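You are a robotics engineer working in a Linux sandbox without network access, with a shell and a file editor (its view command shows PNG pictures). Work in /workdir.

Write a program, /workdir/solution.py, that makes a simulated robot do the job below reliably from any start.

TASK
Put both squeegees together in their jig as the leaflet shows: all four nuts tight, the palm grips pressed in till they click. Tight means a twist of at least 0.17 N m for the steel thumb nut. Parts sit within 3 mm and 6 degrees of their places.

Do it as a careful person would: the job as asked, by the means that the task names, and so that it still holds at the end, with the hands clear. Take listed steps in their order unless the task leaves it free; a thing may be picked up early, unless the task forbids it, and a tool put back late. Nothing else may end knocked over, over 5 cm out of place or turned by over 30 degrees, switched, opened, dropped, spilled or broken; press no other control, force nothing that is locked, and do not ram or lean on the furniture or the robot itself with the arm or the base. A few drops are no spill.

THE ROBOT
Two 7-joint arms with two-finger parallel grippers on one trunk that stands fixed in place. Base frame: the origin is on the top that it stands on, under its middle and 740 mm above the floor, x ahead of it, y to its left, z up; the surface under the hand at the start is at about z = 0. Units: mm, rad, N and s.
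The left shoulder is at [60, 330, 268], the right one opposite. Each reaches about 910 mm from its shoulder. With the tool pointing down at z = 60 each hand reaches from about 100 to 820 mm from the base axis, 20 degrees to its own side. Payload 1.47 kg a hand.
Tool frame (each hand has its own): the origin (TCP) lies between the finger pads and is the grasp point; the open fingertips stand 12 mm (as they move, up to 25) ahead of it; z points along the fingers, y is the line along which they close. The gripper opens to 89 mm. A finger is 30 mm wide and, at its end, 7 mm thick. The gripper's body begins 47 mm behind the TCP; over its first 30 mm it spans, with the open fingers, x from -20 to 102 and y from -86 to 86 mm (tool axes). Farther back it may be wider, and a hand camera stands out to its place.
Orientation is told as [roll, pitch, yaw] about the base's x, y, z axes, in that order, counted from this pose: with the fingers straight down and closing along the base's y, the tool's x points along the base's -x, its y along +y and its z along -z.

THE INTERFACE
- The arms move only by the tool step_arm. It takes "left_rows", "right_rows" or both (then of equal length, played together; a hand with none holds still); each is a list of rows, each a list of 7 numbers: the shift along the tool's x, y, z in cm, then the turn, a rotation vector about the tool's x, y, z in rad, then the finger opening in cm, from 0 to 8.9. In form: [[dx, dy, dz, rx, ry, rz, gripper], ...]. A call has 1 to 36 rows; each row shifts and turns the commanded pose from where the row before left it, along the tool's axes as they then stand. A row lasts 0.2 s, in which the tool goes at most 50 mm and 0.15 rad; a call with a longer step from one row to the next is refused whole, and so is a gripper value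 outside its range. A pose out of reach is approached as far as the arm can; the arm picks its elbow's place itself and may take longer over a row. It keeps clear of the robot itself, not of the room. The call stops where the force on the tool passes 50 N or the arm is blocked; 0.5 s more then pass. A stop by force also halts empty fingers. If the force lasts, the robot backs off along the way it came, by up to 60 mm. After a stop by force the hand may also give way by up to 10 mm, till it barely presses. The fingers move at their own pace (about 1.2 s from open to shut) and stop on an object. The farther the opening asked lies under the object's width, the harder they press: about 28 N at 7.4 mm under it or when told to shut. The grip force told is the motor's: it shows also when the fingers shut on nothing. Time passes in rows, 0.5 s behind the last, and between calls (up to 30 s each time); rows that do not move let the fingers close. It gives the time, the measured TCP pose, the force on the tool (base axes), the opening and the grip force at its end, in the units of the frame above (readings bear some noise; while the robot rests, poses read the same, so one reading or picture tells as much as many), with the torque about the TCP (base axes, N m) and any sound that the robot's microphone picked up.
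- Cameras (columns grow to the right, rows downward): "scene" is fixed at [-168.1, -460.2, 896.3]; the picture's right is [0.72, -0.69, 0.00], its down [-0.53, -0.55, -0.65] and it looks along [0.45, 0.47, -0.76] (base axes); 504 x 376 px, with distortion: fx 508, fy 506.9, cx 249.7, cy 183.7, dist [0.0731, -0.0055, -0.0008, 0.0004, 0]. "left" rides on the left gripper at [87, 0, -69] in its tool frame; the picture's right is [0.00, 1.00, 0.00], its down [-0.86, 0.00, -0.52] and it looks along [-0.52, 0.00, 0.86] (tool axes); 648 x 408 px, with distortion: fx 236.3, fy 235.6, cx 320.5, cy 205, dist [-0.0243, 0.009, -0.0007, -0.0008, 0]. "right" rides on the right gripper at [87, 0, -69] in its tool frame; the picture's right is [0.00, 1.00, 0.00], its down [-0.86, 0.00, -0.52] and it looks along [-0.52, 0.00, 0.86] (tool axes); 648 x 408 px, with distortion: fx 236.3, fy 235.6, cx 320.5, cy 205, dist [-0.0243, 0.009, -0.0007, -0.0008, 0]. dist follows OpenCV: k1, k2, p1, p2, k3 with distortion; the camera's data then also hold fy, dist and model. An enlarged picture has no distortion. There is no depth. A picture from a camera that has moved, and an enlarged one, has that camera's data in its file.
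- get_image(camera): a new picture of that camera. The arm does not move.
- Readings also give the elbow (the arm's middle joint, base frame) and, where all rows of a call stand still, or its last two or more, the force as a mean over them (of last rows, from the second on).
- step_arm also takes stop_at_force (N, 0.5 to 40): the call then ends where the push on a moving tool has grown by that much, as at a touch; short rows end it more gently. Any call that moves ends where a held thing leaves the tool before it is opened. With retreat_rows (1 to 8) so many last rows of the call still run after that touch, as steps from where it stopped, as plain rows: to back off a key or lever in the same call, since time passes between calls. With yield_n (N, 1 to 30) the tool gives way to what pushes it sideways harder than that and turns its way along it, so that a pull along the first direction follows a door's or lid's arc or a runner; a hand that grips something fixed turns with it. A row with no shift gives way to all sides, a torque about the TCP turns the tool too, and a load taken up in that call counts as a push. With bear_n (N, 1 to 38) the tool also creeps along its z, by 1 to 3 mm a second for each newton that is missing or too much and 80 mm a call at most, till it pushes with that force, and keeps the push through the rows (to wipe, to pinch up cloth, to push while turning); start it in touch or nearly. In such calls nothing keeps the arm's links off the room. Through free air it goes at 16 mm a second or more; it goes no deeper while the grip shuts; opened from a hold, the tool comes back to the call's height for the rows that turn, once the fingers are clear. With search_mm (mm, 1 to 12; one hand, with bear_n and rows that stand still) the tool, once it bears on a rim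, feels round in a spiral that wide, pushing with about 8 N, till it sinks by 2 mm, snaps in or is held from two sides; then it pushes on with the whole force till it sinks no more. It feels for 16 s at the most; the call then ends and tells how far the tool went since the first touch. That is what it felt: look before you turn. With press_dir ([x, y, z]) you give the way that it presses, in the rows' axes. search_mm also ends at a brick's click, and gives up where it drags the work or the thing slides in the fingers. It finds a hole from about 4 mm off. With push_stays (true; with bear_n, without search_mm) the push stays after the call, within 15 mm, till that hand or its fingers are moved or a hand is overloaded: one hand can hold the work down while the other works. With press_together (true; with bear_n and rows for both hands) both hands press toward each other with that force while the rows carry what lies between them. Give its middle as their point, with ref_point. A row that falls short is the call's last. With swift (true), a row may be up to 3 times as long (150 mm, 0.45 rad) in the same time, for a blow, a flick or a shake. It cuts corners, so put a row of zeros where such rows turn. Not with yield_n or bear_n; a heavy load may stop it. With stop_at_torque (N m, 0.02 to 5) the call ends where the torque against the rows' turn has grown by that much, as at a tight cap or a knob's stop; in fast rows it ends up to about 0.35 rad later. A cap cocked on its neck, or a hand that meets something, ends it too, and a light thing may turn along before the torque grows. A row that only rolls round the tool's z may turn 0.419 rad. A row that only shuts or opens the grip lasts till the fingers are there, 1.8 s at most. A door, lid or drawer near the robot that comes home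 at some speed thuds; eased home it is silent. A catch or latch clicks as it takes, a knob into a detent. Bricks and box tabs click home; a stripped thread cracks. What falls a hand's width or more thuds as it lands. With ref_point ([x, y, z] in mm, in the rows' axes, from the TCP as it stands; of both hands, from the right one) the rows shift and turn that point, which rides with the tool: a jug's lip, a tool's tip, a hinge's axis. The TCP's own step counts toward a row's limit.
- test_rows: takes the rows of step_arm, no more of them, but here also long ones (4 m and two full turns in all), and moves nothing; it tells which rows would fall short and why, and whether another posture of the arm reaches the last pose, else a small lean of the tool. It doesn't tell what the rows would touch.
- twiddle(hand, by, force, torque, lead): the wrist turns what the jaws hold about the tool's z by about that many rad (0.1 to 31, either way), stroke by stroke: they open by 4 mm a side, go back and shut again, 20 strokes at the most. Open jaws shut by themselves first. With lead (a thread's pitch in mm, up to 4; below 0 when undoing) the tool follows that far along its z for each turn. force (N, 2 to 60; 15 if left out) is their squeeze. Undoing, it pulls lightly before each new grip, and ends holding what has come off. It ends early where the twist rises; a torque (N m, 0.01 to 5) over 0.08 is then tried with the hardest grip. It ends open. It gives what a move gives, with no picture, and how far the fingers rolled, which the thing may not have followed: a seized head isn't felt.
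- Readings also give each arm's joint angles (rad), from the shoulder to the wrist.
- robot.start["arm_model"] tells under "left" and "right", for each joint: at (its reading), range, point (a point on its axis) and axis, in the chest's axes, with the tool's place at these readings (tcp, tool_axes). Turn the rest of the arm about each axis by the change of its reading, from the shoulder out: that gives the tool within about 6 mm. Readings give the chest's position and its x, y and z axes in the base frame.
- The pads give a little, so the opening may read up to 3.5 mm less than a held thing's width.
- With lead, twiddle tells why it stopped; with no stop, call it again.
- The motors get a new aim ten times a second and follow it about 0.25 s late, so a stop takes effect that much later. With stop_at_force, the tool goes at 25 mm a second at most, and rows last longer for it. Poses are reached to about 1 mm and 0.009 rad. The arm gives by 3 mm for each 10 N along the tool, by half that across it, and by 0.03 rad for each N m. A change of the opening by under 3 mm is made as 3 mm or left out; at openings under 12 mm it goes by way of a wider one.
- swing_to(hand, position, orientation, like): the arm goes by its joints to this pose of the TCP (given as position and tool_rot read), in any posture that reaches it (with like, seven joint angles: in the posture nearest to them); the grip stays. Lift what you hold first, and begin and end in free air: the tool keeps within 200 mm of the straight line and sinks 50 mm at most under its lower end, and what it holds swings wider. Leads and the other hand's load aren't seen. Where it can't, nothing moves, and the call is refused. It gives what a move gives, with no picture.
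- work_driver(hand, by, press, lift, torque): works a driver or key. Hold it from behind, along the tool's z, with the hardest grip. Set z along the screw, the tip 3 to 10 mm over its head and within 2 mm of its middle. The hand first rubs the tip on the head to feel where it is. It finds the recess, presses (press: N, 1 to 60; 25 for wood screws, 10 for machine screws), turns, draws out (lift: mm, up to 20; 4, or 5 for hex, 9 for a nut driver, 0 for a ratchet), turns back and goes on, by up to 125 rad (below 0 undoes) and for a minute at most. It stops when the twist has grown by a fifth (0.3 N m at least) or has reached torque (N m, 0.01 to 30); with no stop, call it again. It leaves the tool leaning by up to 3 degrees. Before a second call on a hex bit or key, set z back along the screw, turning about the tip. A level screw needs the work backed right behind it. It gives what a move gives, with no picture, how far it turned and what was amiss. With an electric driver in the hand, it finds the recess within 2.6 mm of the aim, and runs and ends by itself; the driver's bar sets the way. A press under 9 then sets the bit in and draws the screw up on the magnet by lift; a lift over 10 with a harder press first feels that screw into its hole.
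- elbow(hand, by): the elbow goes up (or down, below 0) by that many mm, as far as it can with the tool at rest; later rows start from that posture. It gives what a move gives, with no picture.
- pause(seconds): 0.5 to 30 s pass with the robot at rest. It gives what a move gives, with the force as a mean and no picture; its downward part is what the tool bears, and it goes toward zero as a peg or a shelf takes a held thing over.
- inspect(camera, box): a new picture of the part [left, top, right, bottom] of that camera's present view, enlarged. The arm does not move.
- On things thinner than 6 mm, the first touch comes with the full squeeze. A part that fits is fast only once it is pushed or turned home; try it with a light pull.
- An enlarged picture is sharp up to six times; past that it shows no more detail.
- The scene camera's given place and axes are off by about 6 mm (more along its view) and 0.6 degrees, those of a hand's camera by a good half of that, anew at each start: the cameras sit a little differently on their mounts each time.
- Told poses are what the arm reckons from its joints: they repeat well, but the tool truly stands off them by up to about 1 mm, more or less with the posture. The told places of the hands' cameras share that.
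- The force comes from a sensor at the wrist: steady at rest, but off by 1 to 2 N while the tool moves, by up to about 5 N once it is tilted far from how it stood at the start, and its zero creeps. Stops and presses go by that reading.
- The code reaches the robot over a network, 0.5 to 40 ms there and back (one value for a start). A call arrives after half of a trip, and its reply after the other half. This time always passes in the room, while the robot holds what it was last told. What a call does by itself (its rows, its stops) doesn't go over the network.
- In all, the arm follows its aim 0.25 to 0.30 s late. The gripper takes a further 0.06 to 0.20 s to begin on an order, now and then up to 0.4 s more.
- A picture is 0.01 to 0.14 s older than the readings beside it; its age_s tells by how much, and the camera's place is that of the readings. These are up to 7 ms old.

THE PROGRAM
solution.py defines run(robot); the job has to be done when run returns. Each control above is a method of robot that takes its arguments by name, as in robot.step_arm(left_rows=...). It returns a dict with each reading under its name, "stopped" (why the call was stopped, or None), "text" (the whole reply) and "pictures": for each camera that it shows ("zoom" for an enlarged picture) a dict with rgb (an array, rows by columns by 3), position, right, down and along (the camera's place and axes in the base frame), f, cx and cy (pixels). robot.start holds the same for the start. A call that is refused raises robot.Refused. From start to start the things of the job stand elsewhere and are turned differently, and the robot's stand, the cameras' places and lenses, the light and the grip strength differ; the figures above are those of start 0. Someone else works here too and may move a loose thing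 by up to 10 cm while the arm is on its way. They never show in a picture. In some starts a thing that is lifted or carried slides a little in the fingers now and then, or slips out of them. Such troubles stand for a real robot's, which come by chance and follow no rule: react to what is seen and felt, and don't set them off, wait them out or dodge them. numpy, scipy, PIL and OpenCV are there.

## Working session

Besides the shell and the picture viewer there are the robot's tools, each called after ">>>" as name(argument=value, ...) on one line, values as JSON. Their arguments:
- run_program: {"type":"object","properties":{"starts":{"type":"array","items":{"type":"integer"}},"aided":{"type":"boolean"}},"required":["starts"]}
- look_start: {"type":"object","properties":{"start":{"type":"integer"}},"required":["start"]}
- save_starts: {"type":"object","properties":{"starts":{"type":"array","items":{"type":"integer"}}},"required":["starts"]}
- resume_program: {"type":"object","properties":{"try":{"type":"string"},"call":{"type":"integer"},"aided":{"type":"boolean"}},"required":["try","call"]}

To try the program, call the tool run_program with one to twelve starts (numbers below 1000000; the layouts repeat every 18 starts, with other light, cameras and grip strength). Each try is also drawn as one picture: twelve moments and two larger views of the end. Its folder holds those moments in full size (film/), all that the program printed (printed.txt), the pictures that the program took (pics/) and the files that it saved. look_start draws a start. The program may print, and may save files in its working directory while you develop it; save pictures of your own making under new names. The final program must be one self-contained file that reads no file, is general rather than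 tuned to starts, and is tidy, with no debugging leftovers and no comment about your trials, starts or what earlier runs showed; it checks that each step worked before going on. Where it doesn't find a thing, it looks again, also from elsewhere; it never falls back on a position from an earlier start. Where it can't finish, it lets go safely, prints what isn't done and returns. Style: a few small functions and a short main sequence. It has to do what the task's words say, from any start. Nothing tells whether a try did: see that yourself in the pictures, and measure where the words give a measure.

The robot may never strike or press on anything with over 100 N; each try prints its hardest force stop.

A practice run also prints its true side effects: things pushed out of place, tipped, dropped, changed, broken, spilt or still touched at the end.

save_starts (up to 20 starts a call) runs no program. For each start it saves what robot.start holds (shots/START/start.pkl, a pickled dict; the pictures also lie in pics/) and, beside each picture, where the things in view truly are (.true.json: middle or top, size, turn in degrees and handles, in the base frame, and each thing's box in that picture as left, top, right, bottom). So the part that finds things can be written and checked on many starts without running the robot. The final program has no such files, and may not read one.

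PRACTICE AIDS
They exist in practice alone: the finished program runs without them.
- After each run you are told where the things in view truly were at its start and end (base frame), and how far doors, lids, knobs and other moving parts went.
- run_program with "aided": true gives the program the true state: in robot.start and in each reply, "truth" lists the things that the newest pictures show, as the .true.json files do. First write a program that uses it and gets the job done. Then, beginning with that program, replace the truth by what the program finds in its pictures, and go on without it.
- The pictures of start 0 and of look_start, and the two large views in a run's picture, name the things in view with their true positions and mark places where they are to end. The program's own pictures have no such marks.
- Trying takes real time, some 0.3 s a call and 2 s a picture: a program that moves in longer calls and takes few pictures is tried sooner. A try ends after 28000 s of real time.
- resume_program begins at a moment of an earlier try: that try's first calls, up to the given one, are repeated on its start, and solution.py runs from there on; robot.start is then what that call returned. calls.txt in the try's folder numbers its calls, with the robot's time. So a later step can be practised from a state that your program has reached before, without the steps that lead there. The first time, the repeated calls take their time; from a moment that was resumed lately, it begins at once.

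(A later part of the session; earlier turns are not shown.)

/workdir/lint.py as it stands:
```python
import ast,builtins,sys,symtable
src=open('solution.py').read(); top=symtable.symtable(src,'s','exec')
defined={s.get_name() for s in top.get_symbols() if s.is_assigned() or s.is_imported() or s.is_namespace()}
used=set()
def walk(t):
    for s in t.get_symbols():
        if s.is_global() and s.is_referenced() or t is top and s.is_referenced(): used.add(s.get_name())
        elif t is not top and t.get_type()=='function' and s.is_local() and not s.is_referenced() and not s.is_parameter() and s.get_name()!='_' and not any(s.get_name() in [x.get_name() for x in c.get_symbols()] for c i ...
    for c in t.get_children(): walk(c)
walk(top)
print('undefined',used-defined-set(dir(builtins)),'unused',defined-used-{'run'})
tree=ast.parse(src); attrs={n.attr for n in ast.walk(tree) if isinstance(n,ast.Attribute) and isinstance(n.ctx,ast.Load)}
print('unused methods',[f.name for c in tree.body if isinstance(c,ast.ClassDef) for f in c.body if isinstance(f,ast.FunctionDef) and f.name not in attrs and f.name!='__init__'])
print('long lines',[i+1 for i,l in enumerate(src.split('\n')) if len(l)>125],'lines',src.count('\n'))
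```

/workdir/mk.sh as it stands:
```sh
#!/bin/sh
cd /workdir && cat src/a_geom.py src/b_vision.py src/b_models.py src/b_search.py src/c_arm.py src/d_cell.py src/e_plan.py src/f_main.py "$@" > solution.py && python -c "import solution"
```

>>> run_program(starts=[6,7,8,9,10,11,12,13,14,15,16,17])

```text
start 6: the program ran to its end; ended at 356 s after 222 calls; force stops 0; side effects: none; picture: runs/038_start6/film.png
truly, at the start (base frame, mm): squeegee jig middle [370.0, -20.0, 12.0], turned -90.0 degrees; long squeegee holder middle [475.0, 305.0, 25.0], turned -88.0 degrees; green squeegee rubber middle [389.0, -315.0, 20.0], turned -90.0 degrees; long clamp strip middle [302.0, 300.0, 19.0], turned -88.0 degrees; short squeegee holder middle [501.0, -398.0, 25.0], turned 67.0 degrees; orange squeegee rubber middle [377.0, 302.0, 20.0], turned -88.0 degrees; short clamp strip middle [314.0, -315.0, 19.0], turned -90.0 degrees; steel thumb nut middle [72.0, 224.0, 9.0], turned 167.0 degrees; steel thumb nut middle [205.0, 353.0, 17.0], turned -126.0 degrees; palm grip middle [215.0, 200.0, 16.0], turned -3.0 degrees; steel thumb nut middle [247.0, -341.0, 17.0], turned -25.0 degrees; steel thumb nut middle [217.0, -423.0, 17.0], turned -113.0 degrees; palm grip middle [250.0, -245.0, 16.0], turned -90.0 degrees; squeegees parts board middle [368.0, 302.0, 8.0], turned -88.0 degrees; leaflet middle [655.0, -20.0, 133.0], turned -90.0 degrees; squeegees parts board middle [380.0, -315.0, 8.0], turned -90.0 degrees
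truly, at the end (base frame, mm): squeegee jig middle [370.0, -20.0, 12.0], turned -90.0 degrees; long squeegee holder middle [440.0, -20.0, 35.0], turned -90.0 degrees; green squeegee rubber middle [389.0, -315.0, 20.0], turned -90.0 degrees; long clamp strip middle [302.0, 300.0, 19.0], turned -88.0 degrees; short squeegee holder middle [317.0, -20.0, 35.0], turned -90.0 degrees; orange squeegee rubber middle [377.0, 302.0, 20.0], turned -88.0 degrees; short clamp strip middle [314.0, -315.0, 19.0], turned -90.0 degrees; steel thumb nut middle [205.0, 353.0, 17.0], turned -126.0 degrees; palm grip middle [215.0, 200.0, 16.0], turned -3.0 degrees; steel thumb nut middle [247.0, -341.0, 17.0], turned -25.0 degrees; steel thumb nut middle [217.0, -423.0, 17.0], turned -113.0 degrees; palm grip middle [250.0, -245.0, 16.0], turned -90.0 degrees
Stopped, since the test ends here. Not fitted: .

start 7: the program ran to its end; ended at 359 s after 210 calls; force stops 0; side effects: none; picture: runs/038_start7/film.png
truly, at the start (base frame, mm): squeegee jig middle [320.0, -70.0, 12.0], turned -90.0 degrees; long squeegee holder middle [495.0, 273.0, 25.0], turned -174.0 degrees; green squeegee rubber middle [339.0, -365.0, 20.0], turned -90.0 degrees; long clamp strip middle [264.0, 225.0, 19.0], turned -90.0 degrees; short squeegee holder middle [501.0, -415.0, 25.0], turned 124.0 degrees; orange squeegee rubber middle [339.0, 225.0, 20.0], turned -90.0 degrees; short clamp strip middle [264.0, -365.0, 19.0], turned -90.0 degrees; steel thumb nut middle [176.0, 290.0, 17.0], turned 2.0 degrees; steel thumb nut middle [165.0, 366.0, 17.0], turned -90.0 degrees; palm grip middle [150.0, 113.0, 14.0], turned 120.0 degrees; steel thumb nut middle [216.0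, -388.0, 17.0], turned 49.0 degrees; palm grip middle [203.0, -311.0, 16.0], turned 101.0 degrees; leaflet middle [605.0, -70.0, 133.0], turned -90.0 degrees; squeegees parts board middle [330.0, -365.0, 8.0], turned -90.0 degrees; squeegees parts board middle [330.0, 225.0, 8.0], turned -90.0 degrees
truly, at the end (base frame, mm): squeegee jig middle [320.0, -70.0, 12.0], turned -90.0 degrees; long squeegee holder middle [389.0, -69.0, 35.0], turned -90.0 degrees; green squeegee rubber middle [339.0, -365.0, 20.0], turned -90.0 degrees; long clamp strip middle [264.0, 225.0, 19.0], turned -90.0 degrees; short squeegee holder middle [267.0, -70.0, 35.0], turned -90.0 degrees; orange squeegee rubber middle [339.0, 225.0, 20.0], turned -90.0 degrees; short clamp strip middle [264.0, -365.0, 19.0], turned -90.0 degrees; steel thumb nut middle [176.0, 290.0, 17.0], turned 2.0 degrees; palm grip middle [150.0, 113.0, 14.0], turned 120.0 degrees; steel thumb nut middle [216.0, -388.0, 17.0], turned 49.0 degrees; steel thumb nut middle [36.0, -459.0, 9.0], turned 141.0 degrees; palm grip middle [203.0, -311.0, 16.0], turned 101.0 degrees; squeegees parts board middle [330.0, -365.0, 8.0], turned -90.0 degrees
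Stopped, since the test ends here. Not fitted: .

start 8: the program ran to its end; ended at 303 s after 200 calls; force stops 0; side effects: none; picture: runs/038_start8/film.png
truly, at the start (base frame, mm): squeegee jig middle [258.0, -74.0, 12.0], turned 83.0 degrees; long squeegee holder middle [438.0, 225.0, 25.0], turned -90.0 degrees; green squeegee rubber middle [339.0, -365.0, 20.0], turned -90.0 degrees; long clamp strip middle [264.0, 225.0, 19.0], turned -90.0 degrees; short squeegee holder middle [438.0, -365.0, 25.0], turned -90.0 degrees; orange squeegee rubber middle [339.0, 225.0, 20.0], turned -90.0 degrees; short clamp strip middle [264.0, -365.0, 19.0], turned -90.0 degrees; palm grip middle [242.0, 369.0, 16.0], turned -178.0 degrees; steel thumb nut middle [210.0, -374.0, 17.0], turned 51.0 degrees; steel thumb nut middle [72.0, -431.0, 9.0], turned 53.0 degrees; palm grip middle [200.0, -295.0, 16.0], turned -90.0 degrees; leaflet middle [605.0, -70.0, 133.0], turned -90.0 degrees; squeegees parts board middle [330.0, 225.0, 8.0], turned -90.0 degrees; squeegees parts board middle [330.0, -365.0, 8.0], turned -90.0 degrees
truly, at the end (base frame, mm): squeegee jig middle [258.0, -74.0, 12.0], turned 83.0 degrees; long squeegee holder middle [189.0, -65.0, 35.0], turned 83.0 degrees; green squeegee rubber middle [339.0, -365.0, 20.0], turned -90.0 degrees; long clamp strip middle [264.0, 225.0, 19.0], turned -90.0 degrees; short squeegee holder middle [310.0, -79.0, 35.0], turned 84.0 degrees; orange squeegee rubber middle [339.0, 225.0, 20.0], turned -90.0 degrees; short clamp strip middle [264.0, -365.0, 19.0], turned -90.0 degrees; palm grip middle [242.0, 369.0, 16.0], turned -178.0 degrees; steel thumb nut middle [210.0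, -374.0, 17.0], turned 51.0 degrees; steel thumb nut middle [72.0, -431.0, 9.0], turned 53.0 degrees; palm grip middle [200.0, -295.0, 16.0], turned -90.0 degrees; squeegees parts board middle [330.0, -365.0, 8.0], turned -90.0 degrees
Stopped, since the test ends here. Not fitted: .

start 9: the program ran to its end; ended at 311 s after 203 calls; force stops 0; side effects: none; picture: runs/038_start9/film.png
truly, at the start (base frame, mm): squeegee jig middle [320.0, -70.0, 12.0], turned -90.0 degrees; long squeegee holder middle [488.0, 244.0, 25.0], turned -35.0 degrees; green squeegee rubber middle [339.0, -365.0, 20.0], turned -90.0 degrees; long clamp strip middle [264.0, 225.0, 19.0], turned -90.0 degrees; short squeegee holder middle [467.0, -420.0, 25.0], turned 23.0 degrees; orange squeegee rubber middle [339.0, 225.0, 20.0], turned -90.0 degrees; short clamp strip middle [264.0, -365.0, 19.0], turned -90.0 degrees; steel thumb nut middle [112.0, 203.0, 9.0], turned 61.0 degrees; steel thumb nut middle [195.0, 361.0, 17.0], turned 84.0 degrees; palm grip middle [156.0, 106.0, 16.0], turned -18.0 degrees; steel thumb nut middle [200.0, -410.0, 17.0], turned -90.0 degrees; palm grip middle [215.0, -295.0, 16.0], turned -94.0 degrees; squeegees parts board middle [330.0, 225.0, 8.0], turned -90.0 degrees; leaflet middle [610.0, -72.0, 133.0], turned -89.0 degrees; squeegees parts board middle [330.0, -365.0, 8.0], turned -90.0 degrees
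truly, at the end (base frame, mm): squeegee jig middle [320.0, -70.0, 12.0], turned -90.0 degrees; long squeegee holder middle [389.0, -69.0, 35.0], turned -90.0 degrees; green squeegee rubber middle [339.0, -365.0, 20.0], turned -90.0 degrees; long clamp strip middle [264.0, 225.0, 19.0], turned -90.0 degrees; short squeegee holder middle [267.0, -70.0, 35.0], turned -90.0 degrees; orange squeegee rubber middle [339.0, 225.0, 20.0], turned -90.0 degrees; short clamp strip middle [264.0, -365.0, 19.0], turned -90.0 degrees; steel thumb nut middle [112.0, 203.0, 9.0], turned 61.0 degrees; steel thumb nut middle [195.0, 361.0, 17.0], turned 84.0 degrees; palm grip middle [156.0, 106.0, 16.0], turned -18.0 degrees; steel thumb nut middle [200.0, -410.0, 17.0], turned -90.0 degrees; steel thumb nut middle [68.0, -436.0, 9.0], turned -162.0 degrees; palm grip middle [215.0, -295.0, 16.0], turned -94.0 degrees; squeegees parts board middle [330.0, -365.0, 8.0], turned -90.0 degrees
Stopped, since the test ends here. Not fitted: .

start 10: the program ran to its end; ended at 312 s after 199 calls; force stops 0; side effects: none; picture: runs/038_start10/film.png
truly, at the start (base frame, mm): squeegee jig middle [370.0, -120.0, 12.0], turned -90.0 degrees; long squeegee holder middle [504.0, 217.0, 25.0], turned 73.0 degrees; green squeegee rubber middle [389.0, -415.0, 20.0], turned -90.0 degrees; long clamp strip middle [314.0, 175.0, 19.0], turned -90.0 degrees; short squeegee holder middle [515.0, -466.0, 25.0], turned 34.0 degrees; orange squeegee rubber middle [389.0, 175.0, 20.0], turned -90.0 degrees; short clamp strip middle [314.0, -415.0, 19.0], turned -90.0 degrees; steel thumb nut middle [213.0, 182.0, 17.0], turned -122.0 degrees; steel thumb nut middle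 [149.0, 209.0, 9.0], turned 94.0 degrees; palm grip middle [185.0, 106.0, 12.0], turned -119.0 degrees; steel thumb nut middle [250.0, -460.0, 17.0], turned -90.0 degrees; steel thumb nut middle [162.0, -553.0, 9.0], turned -44.0 degrees; palm grip middle [246.0, -374.0, 16.0], turned -145.0 degrees; squeegees parts board middle [380.0, 175.0, 8.0], turned -90.0 degrees; leaflet middle [655.0, -120.0, 133.0], turned -90.0 degrees; squeegees parts board middle [380.0, -415.0, 8.0], turned -90.0 degrees
truly, at the end (base frame, mm): squeegee jig middle [370.0, -120.0, 12.0], turned -90.0 degrees; long squeegee holder middle [439.0, -119.0, 35.0], turned -90.0 degrees; green squeegee rubber middle [389.0, -415.0, 20.0], turned -90.0 degrees; long clamp strip middle [314.0, 175.0, 19.0], turned -90.0 degrees; short squeegee holder middle [317.0, -120.0, 35.0], turned -90.0 degrees; orange squeegee rubber middle [389.0, 175.0, 20.0], turned -90.0 degrees; short clamp strip middle [314.0, -415.0, 19.0], turned -90.0 degrees; steel thumb nut middle [213.0, 182.0, 17.0], turned -122.0 degrees; steel thumb nut middle [149.0, 209.0, 9.0], turned 94.0 degrees; palm grip middle [185.0, 106.0, 12.0], turned -119.0 degrees; steel thumb nut middle [250.0, -460.0, 17.0], turned -90.0 degrees; steel thumb nut middle [162.0, -553.0, 9.0], turned -44.0 degrees; palm grip middle [246.0, -374.0, 16.0], turned -145.0 degrees; squeegees parts board middle [380.0, -415.0, 8.0], turned -90.0 degrees
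Stopped, since the test ends here. Not fitted: .

start 11: the program ran to its end; ended at 312 s after 195 calls; force stops 0; side effects: none; picture: runs/038_start11/film.png
truly, at the start (base frame, mm): squeegee jig middle [370.0, -120.0, 12.0], turned -90.0 degrees; long squeegee holder middle [562.0, 303.0, 24.0], turned 134.0 degrees; green squeegee rubber middle [389.0, -415.0, 20.0], turned -90.0 degrees; long clamp strip middle [314.0, 175.0, 19.0], turned -90.0 degrees; short squeegee holder middle [517.0, -499.0, 25.0], turned 16.0 degrees; orange squeegee rubber middle [389.0, 175.0, 20.0], turned -90.0 degrees; short clamp strip middle [314.0, -415.0, 19.0], turned -90.0 degrees; steel thumb nut middle [105.0, 242.0, 9.0], turned -142.0 degrees; steel thumb nut middle [121.0, 192.0, 9.0], turned 11.0 degrees; palm grip middle [116.0, 87.0, 8.0], turned 118.0 degrees; steel thumb nut middle [250.0, -460.0, 17.0], turned -90.0 degrees; steel thumb nut middle [142.0, -573.0, 9.0], turned -52.0 degrees; palm grip middle [250.0, -345.0, 16.0], turned -90.0 degrees; leaflet middle [658.0, -124.0, 133.0], turned -91.0 degrees; squeegees parts board middle [380.0, 175.0, 8.0], turned -90.0 degrees; squeegees parts board middle [380.0, -415.0, 8.0], turned -90.0 degrees
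truly, at the end (base frame, mm): squeegee jig middle [370.0, -120.0, 12.0], turned -90.0 degrees; long squeegee holder middle [440.0, -120.0, 35.0], turned -90.0 degrees; green squeegee rubber middle [389.0, -415.0, 20.0], turned -90.0 degrees; long clamp strip middle [314.0, 175.0, 19.0], turned -90.0 degrees; short squeegee holder middle [317.0, -120.0, 35.0], turned -90.0 degrees; orange squeegee rubber middle [389.0, 175.0, 20.0], turned -90.0 degrees; short clamp strip middle [314.0, -415.0, 19.0], turned -90.0 degrees; steel thumb nut middle [105.0, 242.0, 9.0], turned -142.0 degrees; steel thumb nut middle [121.0, 192.0, 9.0], turned 11.0 degrees; palm grip middle [116.0, 87.0, 8.0], turned 118.0 degrees; steel thumb nut middle [250.0, -460.0, 17.0], turned -90.0 degrees; steel thumb nut middle [142.0, -573.0, 9.0], turned -52.0 degrees; palm grip middle [250.0, -345.0, 16.0], turned -90.0 degrees; squeegees parts board middle [380.0, -415.0, 8.0], turned -90.0 degrees
Stopped, since the test ends here. Not fitted: .

start 12: the program ran to its end; ended at 302 s after 200 calls; force stops 0; side effects: none; picture: runs/038_start12/film.png
truly, at the start (base frame, mm): squeegee jig middle [320.0, 330.0, 12.0], turned -90.0 degrees; long squeegee holder middle [513.0, 731.0, 24.0], turned 130.0 degrees; green squeegee rubber middle [339.0, 35.0, 20.0], turned -90.0 degrees; long clamp strip middle [264.0, 625.0, 19.0], turned -90.0 degrees; short squeegee holder middle [451.0, -49.0, 25.0], turned 116.0 degrees; orange squeegee rubber middle [339.0, 625.0, 20.0], turned -90.0 degrees; short clamp strip middle [264.0, 35.0, 19.0], turned -90.0 degrees; steel thumb nut middle [99.0, 689.0, 9.0], turned 23.0 degrees; steel thumb nut middle [24.0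, 731.0, 9.0], turned 110.0 degrees; palm grip middle [71.0, 540.0, 8.0], turned 77.0 degrees; steel thumb nut middle [200.0, -10.0, 17.0], turned -90.0 degrees; steel thumb nut middle [113.0, -104.0, 9.0], turned 90.0 degrees; palm grip middle [202.0, 80.0, 16.0], turned -90.0 degrees; squeegees parts board middle [330.0, 35.0, 8.0], turned -90.0 degrees; leaflet middle [610.0, 323.0, 133.0], turned -89.0 degrees; squeegees parts board middle [330.0, 625.0, 8.0], turned -90.0 degrees
truly, at the end (base frame, mm): squeegee jig middle [319.0, 331.0, 12.0], turned -90.0 degrees; long squeegee holder middle [388.0, 331.0, 35.0], turned -90.0 degrees; green squeegee rubber middle [339.0, 35.0, 20.0], turned -90.0 degrees; long clamp strip middle [264.0, 625.0, 19.0], turned -90.0 degrees; short squeegee holder middle [267.0, 330.0, 35.0], turned -90.0 degrees; orange squeegee rubber middle [339.0, 625.0, 20.0], turned -90.0 degrees; short clamp strip middle [264.0, 35.0, 19.0], turned -90.0 degrees; steel thumb nut middle [99.0, 689.0, 9.0], turned 23.0 degrees; steel thumb nut middle [24.0, 731.0, 9.0], turned 110.0 degrees; palm grip middle [71.0, 540.0, 8.0], turned 77.0 degrees; steel thumb nut middle [200.0, -10.0, 17.0], turned -90.0 degrees; steel thumb nut middle [113.0, -104.0, 9.0], turned 90.0 degrees; palm grip middle [202.0, 80.0, 16.0], turned -90.0 degrees; squeegees parts board middle [330.0, 625.0, 8.0], turned -90.0 degrees
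Stopped, since the test ends here. Not fitted: .

start 13: the program ran to its end; ended at 328 s after 206 calls; force stops 0; side effects: none; picture: runs/038_start13/film.png
truly, at the start (base frame, mm): squeegee jig middle [370.0, -20.0, 12.0], turned -90.0 degrees; long squeegee holder middle [541.0, 345.0, 25.0], turned 149.0 degrees; green squeegee rubber middle [389.0, -315.0, 20.0], turned -90.0 degrees; long clamp strip middle [314.0, 275.0, 19.0], turned -90.0 degrees; short squeegee holder middle [538.0, -369.0, 25.0], turned 126.0 degrees; orange squeegee rubber middle [389.0, 275.0, 20.0], turned -90.0 degrees; short clamp strip middle [314.0, -315.0, 19.0], turned -90.0 degrees; steel thumb nut middle [137.0, 387.0, 9.0], turned -105.0 degrees; steel thumb nut middle [271.0, 280.0, 17.0], turned -4.0 degrees; palm grip middle [227.0, 151.0, 16.0], turned -76.0 degrees; steel thumb nut middle [250.0, -360.0, 17.0], turned -90.0 degrees; steel thumb nut middle [128.0, -401.0, 9.0], turned -91.0 degrees; palm grip middle [250.0, -245.0, 16.0], turned -90.0 degrees; squeegees parts board middle [380.0, -315.0, 8.0], turned -90.0 degrees; squeegees parts board middle [380.0, 275.0, 8.0], turned -90.0 degrees; leaflet middle [659.0, -29.0, 133.0], turned -90.0 degrees
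truly, at the end (base frame, mm): squeegee jig middle [370.0, -20.0, 12.0], turned -90.0 degrees; long squeegee holder middle [439.0, -19.0, 35.0], turned -90.0 degrees; green squeegee rubber middle [389.0, -315.0, 20.0], turned -90.0 degrees; long clamp strip middle [314.0, 275.0, 19.0], turned -90.0 degrees; short squeegee holder middle [317.0, -19.0, 35.0], turned -90.0 degrees; orange squeegee rubber middle [389.0, 275.0, 20.0], turned -90.0 degrees; short clamp strip middle [314.0, -315.0, 19.0], turned -90.0 degrees; steel thumb nut middle [137.0, 387.0, 9.0], turned -105.0 degrees; steel thumb nut middle [271.0, 280.0, 17.0], turned -4.0 degrees; palm grip middle [227.0, 151.0, 16.0], turned -76.0 degrees; steel thumb nut middle [250.0, -360.0, 17.0], turned -90.0 degrees; steel thumb nut middle [128.0, -401.0, 9.0], turned -91.0 degrees; palm grip middle [250.0, -245.0, 16.0], turned -90.0 degrees
Stopped, since the test ends here. Not fitted: .

start 14: the program ran to its end; ended at 321 s after 205 calls; force stops 0; side effects: none; picture: runs/038_start14/film.png
truly, at the start (base frame, mm): squeegee jig middle [370.0, -20.0, 12.0], turned -90.0 degrees; long squeegee holder middle [502.0, 332.0, 25.0], turned 95.0 degrees; green squeegee rubber middle [389.0, -315.0, 20.0], turned -90.0 degrees; long clamp strip middle [314.0, 275.0, 19.0], turned -90.0 degrees; short squeegee holder middle [488.0, -315.0, 25.0], turned -90.0 degrees; orange squeegee rubber middle [389.0, 275.0, 20.0], turned -90.0 degrees; short clamp strip middle [314.0, -315.0, 19.0], turned -90.0 degrees; steel thumb nut middle [174.0, 315.0, 9.0], turned 129.0 degrees; steel thumb nut middle [186.0, 253.0, 9.0], turned -80.0 degrees; palm grip middle [130.0,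 188.0, 8.0], turned -31.0 degrees; steel thumb nut middle [250.0, -360.0, 17.0], turned -90.0 degrees; steel thumb nut middle [163.0, -373.0, 9.0], turned 169.0 degrees; palm grip middle [250.0, -245.0, 16.0], turned -90.0 degrees; squeegees parts board middle [380.0, -315.0, 8.0], turned -90.0 degrees; squeegees parts board middle [380.0, 275.0, 8.0], turned -90.0 degrees; leaflet middle [655.0, -20.0, 133.0], turned -90.0 degrees
truly, at the end (base frame, mm): squeegee jig middle [370.0, -20.0, 12.0], turned -90.0 degrees; long squeegee holder middle [439.0, -20.0, 35.0], turned -90.0 degrees; green squeegee rubber middle [389.0, -315.0, 20.0], turned -90.0 degrees; long clamp strip middle [314.0, 275.0, 19.0], turned -90.0 degrees; short squeegee holder middle [318.0, -20.0, 35.0], turned -90.0 degrees; orange squeegee rubber middle [389.0, 275.0, 20.0], turned -90.0 degrees; short clamp strip middle [314.0, -315.0, 19.0], turned -90.0 degrees; steel thumb nut middle [174.0, 315.0, 9.0], turned 129.0 degrees; steel thumb nut middle [186.0, 253.0, 9.0], turned -80.0 degrees; palm grip middle [130.0, 188.0, 8.0], turned -31.0 degrees; steel thumb nut middle [250.0, -360.0, 17.0], turned -90.0 degrees; steel thumb nut middle [163.0, -373.0, 9.0], turned 169.0 degrees; palm grip middle [250.0, -245.0, 16.0], turned -90.0 degrees
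Stopped, since the test ends here. Not fitted: .

start 15: the program ran to its end; ended at 291 s after 195 calls; force stops 0; side effects: none; picture: runs/038_start15/film.png
truly, at the start (base frame, mm): squeegee jig middle [320.0, -70.0, 12.0], turned -90.0 degrees; long squeegee holder middle [438.0, 225.0, 25.0], turned -90.0 degrees; green squeegee rubber middle [339.0, -365.0, 20.0], turned -90.0 degrees; long clamp strip middle [264.0, 225.0, 19.0], turned -90.0 degrees; short squeegee holder middle [448.0, -409.0, 25.0], turned -109.0 degrees; orange squeegee rubber middle [339.0, 225.0, 20.0], turned -90.0 degrees; short clamp strip middle [264.0, -365.0, 19.0], turned -90.0 degrees; steel thumb nut middle [163.0, 367.0, 17.0], turned 61.0 degrees; steel thumb nut middle [6.0, 224.0, 9.0], turned 9.0 degrees; palm grip middle [156.0, 106.0, 15.0], turned -105.0 degrees; palm grip middle [200.0, -295.0, 16.0], turned -90.0 degrees; leaflet middle [608.0, -58.0, 133.0], turned -89.0 degrees; squeegees parts board middle [330.0, -365.0, 8.0], turned -90.0 degrees; squeegees parts board middle [330.0, 225.0, 8.0], turned -90.0 degrees
truly, at the end (base frame, mm): squeegee jig middle [320.0, -70.0, 12.0], turned -90.0 degrees; long squeegee holder middle [389.0, -70.0, 35.0], turned -90.0 degrees; green squeegee rubber middle [339.0, -365.0, 20.0], turned -90.0 degrees; long clamp strip middle [264.0, 225.0, 19.0], turned -90.0 degrees; short squeegee holder middle [267.0, -70.0, 35.0], turned -90.0 degrees; orange squeegee rubber middle [339.0, 225.0, 20.0], turned -90.0 degrees; short clamp strip middle [264.0, -365.0, 19.0], turned -90.0 degrees; steel thumb nut middle [163.0, 367.0, 17.0], turned 61.0 degrees; steel thumb nut middle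 [6.0, 224.0, 9.0], turned 9.0 degrees; palm grip middle [156.0, 106.0, 15.0], turned -105.0 degrees; steel thumb nut middle [200.0, -368.0, 17.0], turned -11.0 degrees; steel thumb nut middle [145.0, -454.0, 11.0], turned 89.0 degrees; palm grip middle [200.0, -295.0, 16.0], turned -90.0 degrees; squeegees parts board middle [330.0, -365.0, 8.0], turned -90.0 degrees
Stopped, since the test ends here. Not fitted: .

start 16: the program ran to its end; ended at 314 s after 204 calls; force stops 0; side effects: none; picture: runs/038_start16/film.png
truly, at the start (base frame, mm): squeegee jig middle [370.0, 280.0, 12.0], turned -90.0 degrees; long squeegee holder middle [494.0, 628.0, 25.0], turned -103.0 degrees; green squeegee rubber middle [389.0, -15.0, 20.0], turned -90.0 degrees; long clamp strip middle [314.0, 575.0, 19.0], turned -90.0 degrees; short squeegee holder middle [488.0, -85.0, 25.0], turned -74.0 degrees; orange squeegee rubber middle [389.0, 575.0, 20.0], turned -90.0 degrees; short clamp strip middle [314.0, -15.0, 19.0], turned -90.0 degrees; steel thumb nut middle [83.0, 520.0, 9.0], turned -147.0 degrees; steel thumb nut middle [70.0, 671.0, 9.0], turned 6.0 degrees; palm grip middle [243.0, 461.0, 16.0], turned 113.0 degrees; steel thumb nut middle [250.0, -60.0, 17.0], turned -90.0 degrees; steel thumb nut middle [116.0, -191.0, 9.0], turned -13.0 degrees; palm grip middle [250.0, 55.0, 16.0], turned -90.0 degrees; squeegees parts board middle [380.0, -15.0, 8.0], turned -90.0 degrees; leaflet middle [655.0, 280.0, 133.0], turned -90.0 degrees
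truly, at the end (base frame, mm): squeegee jig middle [370.0, 280.0, 12.0], turned -90.0 degrees; long squeegee holder middle [439.0, 280.0, 35.0], turned -90.0 degrees; green squeegee rubber middle [389.0, -15.0, 20.0], turned -90.0 degrees; long clamp strip middle [314.0, 575.0, 19.0], turned -90.0 degrees; short squeegee holder middle [317.0, 280.0, 35.0], turned -90.0 degrees; orange squeegee rubber middle [389.0, 575.0, 20.0], turned -90.0 degrees; short clamp strip middle [314.0, -15.0, 19.0], turned -90.0 degrees; steel thumb nut middle [83.0, 520.0, 9.0], turned -147.0 degrees; steel thumb nut middle [70.0, 671.0, 9.0], turned 6.0 degrees; palm grip middle [243.0, 461.0, 16.0], turned 113.0 degrees; steel thumb nut middle [250.0, -60.0, 17.0], turned -90.0 degrees; steel thumb nut middle [116.0, -191.0, 9.0], turned -13.0 degrees; palm grip middle [250.0, 55.0, 16.0], turned -90.0 degrees; squeegees parts board middle [380.0, 575.0, 8.0], turned -90.0 degrees
Stopped, since the test ends here. Not fitted: .

start 17: the program ran to its end; ended at 300 s after 197 calls; force stops 0; side effects: none; picture: runs/038_start17/film.png
truly, at the start (base frame, mm): squeegee jig middle [290.0, -25.0, 12.0], turned 0.0 degrees; long squeegee holder middle [547.0, 307.0, 25.0], turned -125.0 degrees; green squeegee rubber middle [389.0, -315.0, 20.0], turned -90.0 degrees; long clamp strip middle [314.0, 275.0, 19.0], turned -90.0 degrees; short squeegee holder middle [489.0, -416.0, 25.0], turned -77.0 degrees; orange squeegee rubber middle [389.0, 275.0, 20.0], turned -90.0 degrees; short clamp strip middle [314.0, -315.0, 19.0], turned -90.0 degrees; steel thumb nut middle [255.0, 374.0, 17.0], turned 71.0 degrees; steel thumb nut middle [231.0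, 270.0, 17.0], turned 106.0 degrees; palm grip middle [110.0, 171.0, 8.0], turned 34.0 degrees; steel thumb nut middle [250.0, -360.0, 17.0], turned -90.0 degrees; palm grip middle [250.0, -245.0, 16.0], turned -90.0 degrees; squeegees parts board middle [380.0, -315.0, 8.0], turned -90.0 degrees; squeegees parts board middle [380.0, 275.0, 8.0], turned -90.0 degrees; leaflet middle [655.0, -20.0, 133.0], turned -90.0 degrees
truly, at the end (base frame, mm): squeegee jig middle [290.0, -25.0, 12.0], turned 0.0 degrees; long squeegee holder middle [290.0, 45.0, 35.0], turned 0.0 degrees; green squeegee rubber middle [389.0, -315.0, 20.0], turned -90.0 degrees; long clamp strip middle [314.0, 275.0, 19.0], turned -90.0 degrees; short squeegee holder middle [290.0, -77.0, 35.0], turned 0.0 degrees; orange squeegee rubber middle [389.0, 275.0, 20.0], turned -90.0 degrees; short clamp strip middle [314.0, -315.0, 19.0], turned -90.0 degrees; steel thumb nut middle [255.0, 374.0, 17.0], turned 71.0 degrees; steel thumb nut middle [231.0, 270.0, 17.0], turned 106.0 degrees; palm grip middle [110.0, 171.0, 8.0], turned 34.0 degrees; steel thumb nut middle [250.0, -360.0, 17.0], turned -90.0 degrees; steel thumb nut middle [105.0, -425.0, 9.0], turned -56.0 degrees; palm grip middle [250.0, -245.0, 16.0], turned -90.0 degrees
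Stopped, since the test ends here. Not fitted: .
```

```bash
cd /workdir && for s in 6 7 8 9 10 11 12 13 14 15 16 17; do echo "== $s"; grep -E "check|TROUBLE|~ step_arm.*search|lowered.*part" runs/038_start$s/log.txt | sed -E 's/  */ /g; s/^\[[0-9]+ [0-9]+s\]//; s/~ step_arm.*went://; s/stopped in row . \(.* hand\)://; s/lowered True over goal [0-9.]+ part vs seat//; s/ sc .*//' | cut -c1-90 | paste -sd' ' ; done
```

```text
== 6
  [0. 0.5 0.6]r[-0.1 0.1 0.2]   [-0.8, 0.1, -1.1]  check True [-0.7 0.5 0.4]r[-0. -0.1 0.2]  TROUBLE the short holder slipped out of the fingers at [ 451. -331.9 108.1] y102.6 lean[-   [-0. 0.3 0.5]r[0.1 0. 0.3]   [-1.0, -1.1, -1.5]  check True [ 0.7 0.2 -0. ]r[-0.1 -0.1 0.2]
== 7
 TROUBLE the long holder slipped out of the fingers at [496. 257.6 107.9] y-174.2 lean[-0.   [0.1 1. 2.9]r[-0. -0. -0.1]   [-0.5, 1.0, -0.5] /  SANK  check True [-1.1 0.4 0.1]r[0.2 0.1 0.1]   [-0.2 0.1 1. ]r[-0. 0.2 0.1]   [-0.4, -0.2, -1.4]  check True [-0.3 0.1 0.2]r[ 0.1 -0.2 0.5]
== 8
  [-0.3 0.6 0.8]r[ 0.1 0. -0.1]   [-1.4, 1.2, -1.7] /  SANK  check True [0.4 1.1 0.4]r[-0.3 -0. -0. ]   [0. 0.1 5.1]r[-0. -0.1 -0.1]   [-0.9, 0.2, -4.2] /  SANK  check True [0.6 1. 0.7]r[-0.5 -0.1 0.1]
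== 9
  [0.1 0.2 0.7]r[ 0.1 -0. 0.1]   [-1.1, -0.3, -0.9]  check True [-0.4 0. 0.1]r[-0.1 0.3 0.1]   [-0. -0. 4.3]r[-0. 0. -0.]   [-0.9, -0.6, -1.5]  check True [ 0.6 -0.3 0. ]r[-0.2 -0.2 0. ]
== 10
  [0.7 0.1 0.5]r[-0.1 -0.1 0.2]   [0.0, 1.7, -1.0]  check True [-0.9 -0.1 -0.8]r[-0.2 0.2 -0.3]   [0.2 0. 0.6]r[ 0.1 -0.1 -0.1]   [-0.5, 0.0, -1.5]  check True [ 0.4 -0. -0.4]r[-0.2 -0. -0.1]
== 11
  [0.2 0.6 0.4]r[-0.2 -0.1 0.1]   [-0.8, 0.9, -0.6] /  SANK  check True [0.5 1.1 0.3]r[-0.1 0.1 -0.3]   [ 0.1 -0.2 0.6]r[-0.1 -0.1 0.2]   [-0.6, 0.9, -0.9] /  SANK  check True [-0.1 -0.1 0.6]r[-0.1 -0. 0. ]
== 12
  [ 0.1 -0. 0.7]r[ 0.1 0.1 -0.1]   [-1.7, 2.3, -1.8]  check True [-1.9 -0.6 0.5]r[ 0.4 -0. 0.3]   [-0. 0.3 1.2]r[ 0.3 -0. -0.1]   [-0.4, -0.2, -0.9] /  SANK  check True [-0.3 0.1 0.5]r[-0.2 0.2 0.2]
== 13
  [-0.4 0.7 2.6]r[ 0.3 -0.1 -0.2]   [-0.2, 0.5, -2.0]  check True [-0.8 0.9 0.1]r[-0.1 0.2 0.3]   [-0.4 0.4 0.4]r[0. 0. 0.1]   [-0.9, 0.7, -1.6]  check True [-0.5 -0.1 -0.3]r[-0.2 0.1 0.3]
== 14
  [ 0.4 -0.4 4.5]r[-0. -0.4 -0.2]   [-1.2, 1.7, -3.4] /  SANK  check True [-0.3 0.2 0.4]r[0.4 0.3 0.1]   [-0.1 0.4 4.6]r[-0.1 -0.1 -0.2]   [0.0, 0.8, -3.9] /  SANK  check True [0.1 1.3 0.4]r[-0.3 -0. 0. ]
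== 15
  [-0.4 0.5 3. ]r[-0.2 0.4 -0.1]   [-1.0, -0.7, -3.3] /  SANK  check True [ 0. 0.2 -0.2]r[-0.1 0.2 0. ]   [-0.1 -0.6 5.4]r[0.1 0.1 0.3]   [-0.7, -2.1, -3.9] /  SANK  check True [-0.5 0.4 0.2]r[ 0.1 -0.1 -0.2]
== 16
  [-0.1 -0.1 4.3]r[-0.2 -0.1 0.1]   [-1.1, 1.8, -3.5] /  SANK  check True [ 0.4 -0.1 0.7]r[ 0.1 -0.2 0.1]  TROUBLE the short holder is no longer where it was at [501.9 -81. 85.3] y105.3   [-0.1 0.8 5.6]r[ 0. -0.4 -0.1]   [-0.7, 1.6, -5.0] /  SANK  check True [0.6 0.3 0.5]r[ 0.2 -0.3 0.4]
== 17
  [0.1 0. 5.2]r[ 0.1 0.1 -0.1]   [1.6, 0.7, -6.4] /  SANK  check True [0.8 0.2 0.5]r[-0.3 0.2 -0. ]   [ 0.2 -0.2 5.5]r[-0. 0. 0.]   [1.6, 0.7, -3.7] /  SANK  check True [-0. 0.7 0.5]r[ 0. -0. -0.3]
```

```bash
cd /workdir && ./mk.sh && python lint.py | tail -3 && diff sol_036.py solution.py; cp solution.py sol_039.py; rm -rf src_039; cp -r src src_039
```

```text
undefined set() unused {'plate_shape', 'holder_shape'}
unused methods []
long lines [] lines 1806
569a570,579
> def all_coloured(thing, views, others):
>     """Whether the thing is a rubber whose colour shows all over its top. That tells more than blurred edges do."""
>     kind = thing.kind
>     top = carry(thing.frame, np.mgrid[-0.46:0.46:24j, -0.42:0.42:8j, 1:1:1j].reshape(3, -1).T * kind.size)
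>     shares = []
>     for view in views:
>         shares.extend(view.sample(colour_maps(view)[kind.colour], view.project(top[None]))[0, view.shows(top, others)])
>     return kind in RUBBERS.values() and len(shares) > len(top) and np.mean(shares) > 0.95
> 
> 
1510a1521,1525
>     def is_home(self, thing):
>         """Whether the thing is right down in this seat. A holder with one end on the pocket's wall hardly
>         slants, so a hint of that is enough to have it taken out again."""
>         return self.has(thing, 2.7, 0.01 if self.base.kind is JIG and self.jammed else 0.04)
> 
1575c1590
<         if seat.kind is NUT or arm.tool[2, 3] > put()[2, 3] + seat.caught - 1:
---
>         if seat.kind is NUT or seat.base.kind is JIG or arm.tool[2, 3] > put()[2, 3] + seat.caught - 1:
1626c1641
<     if score < 0.5 or not seat.has(seen, 2.7, 0.04):
---
>     if not (seat.is_home(seen) and (score > 0.5 or all_coloured(seen, views, cell.solids()))):
1696c1711
<     stays = seat and (not seat.jammed or seat.has(thing, 2.7, 0.04))
---
>     stays = seat and (not seat.jammed or seat.is_home(thing))
```

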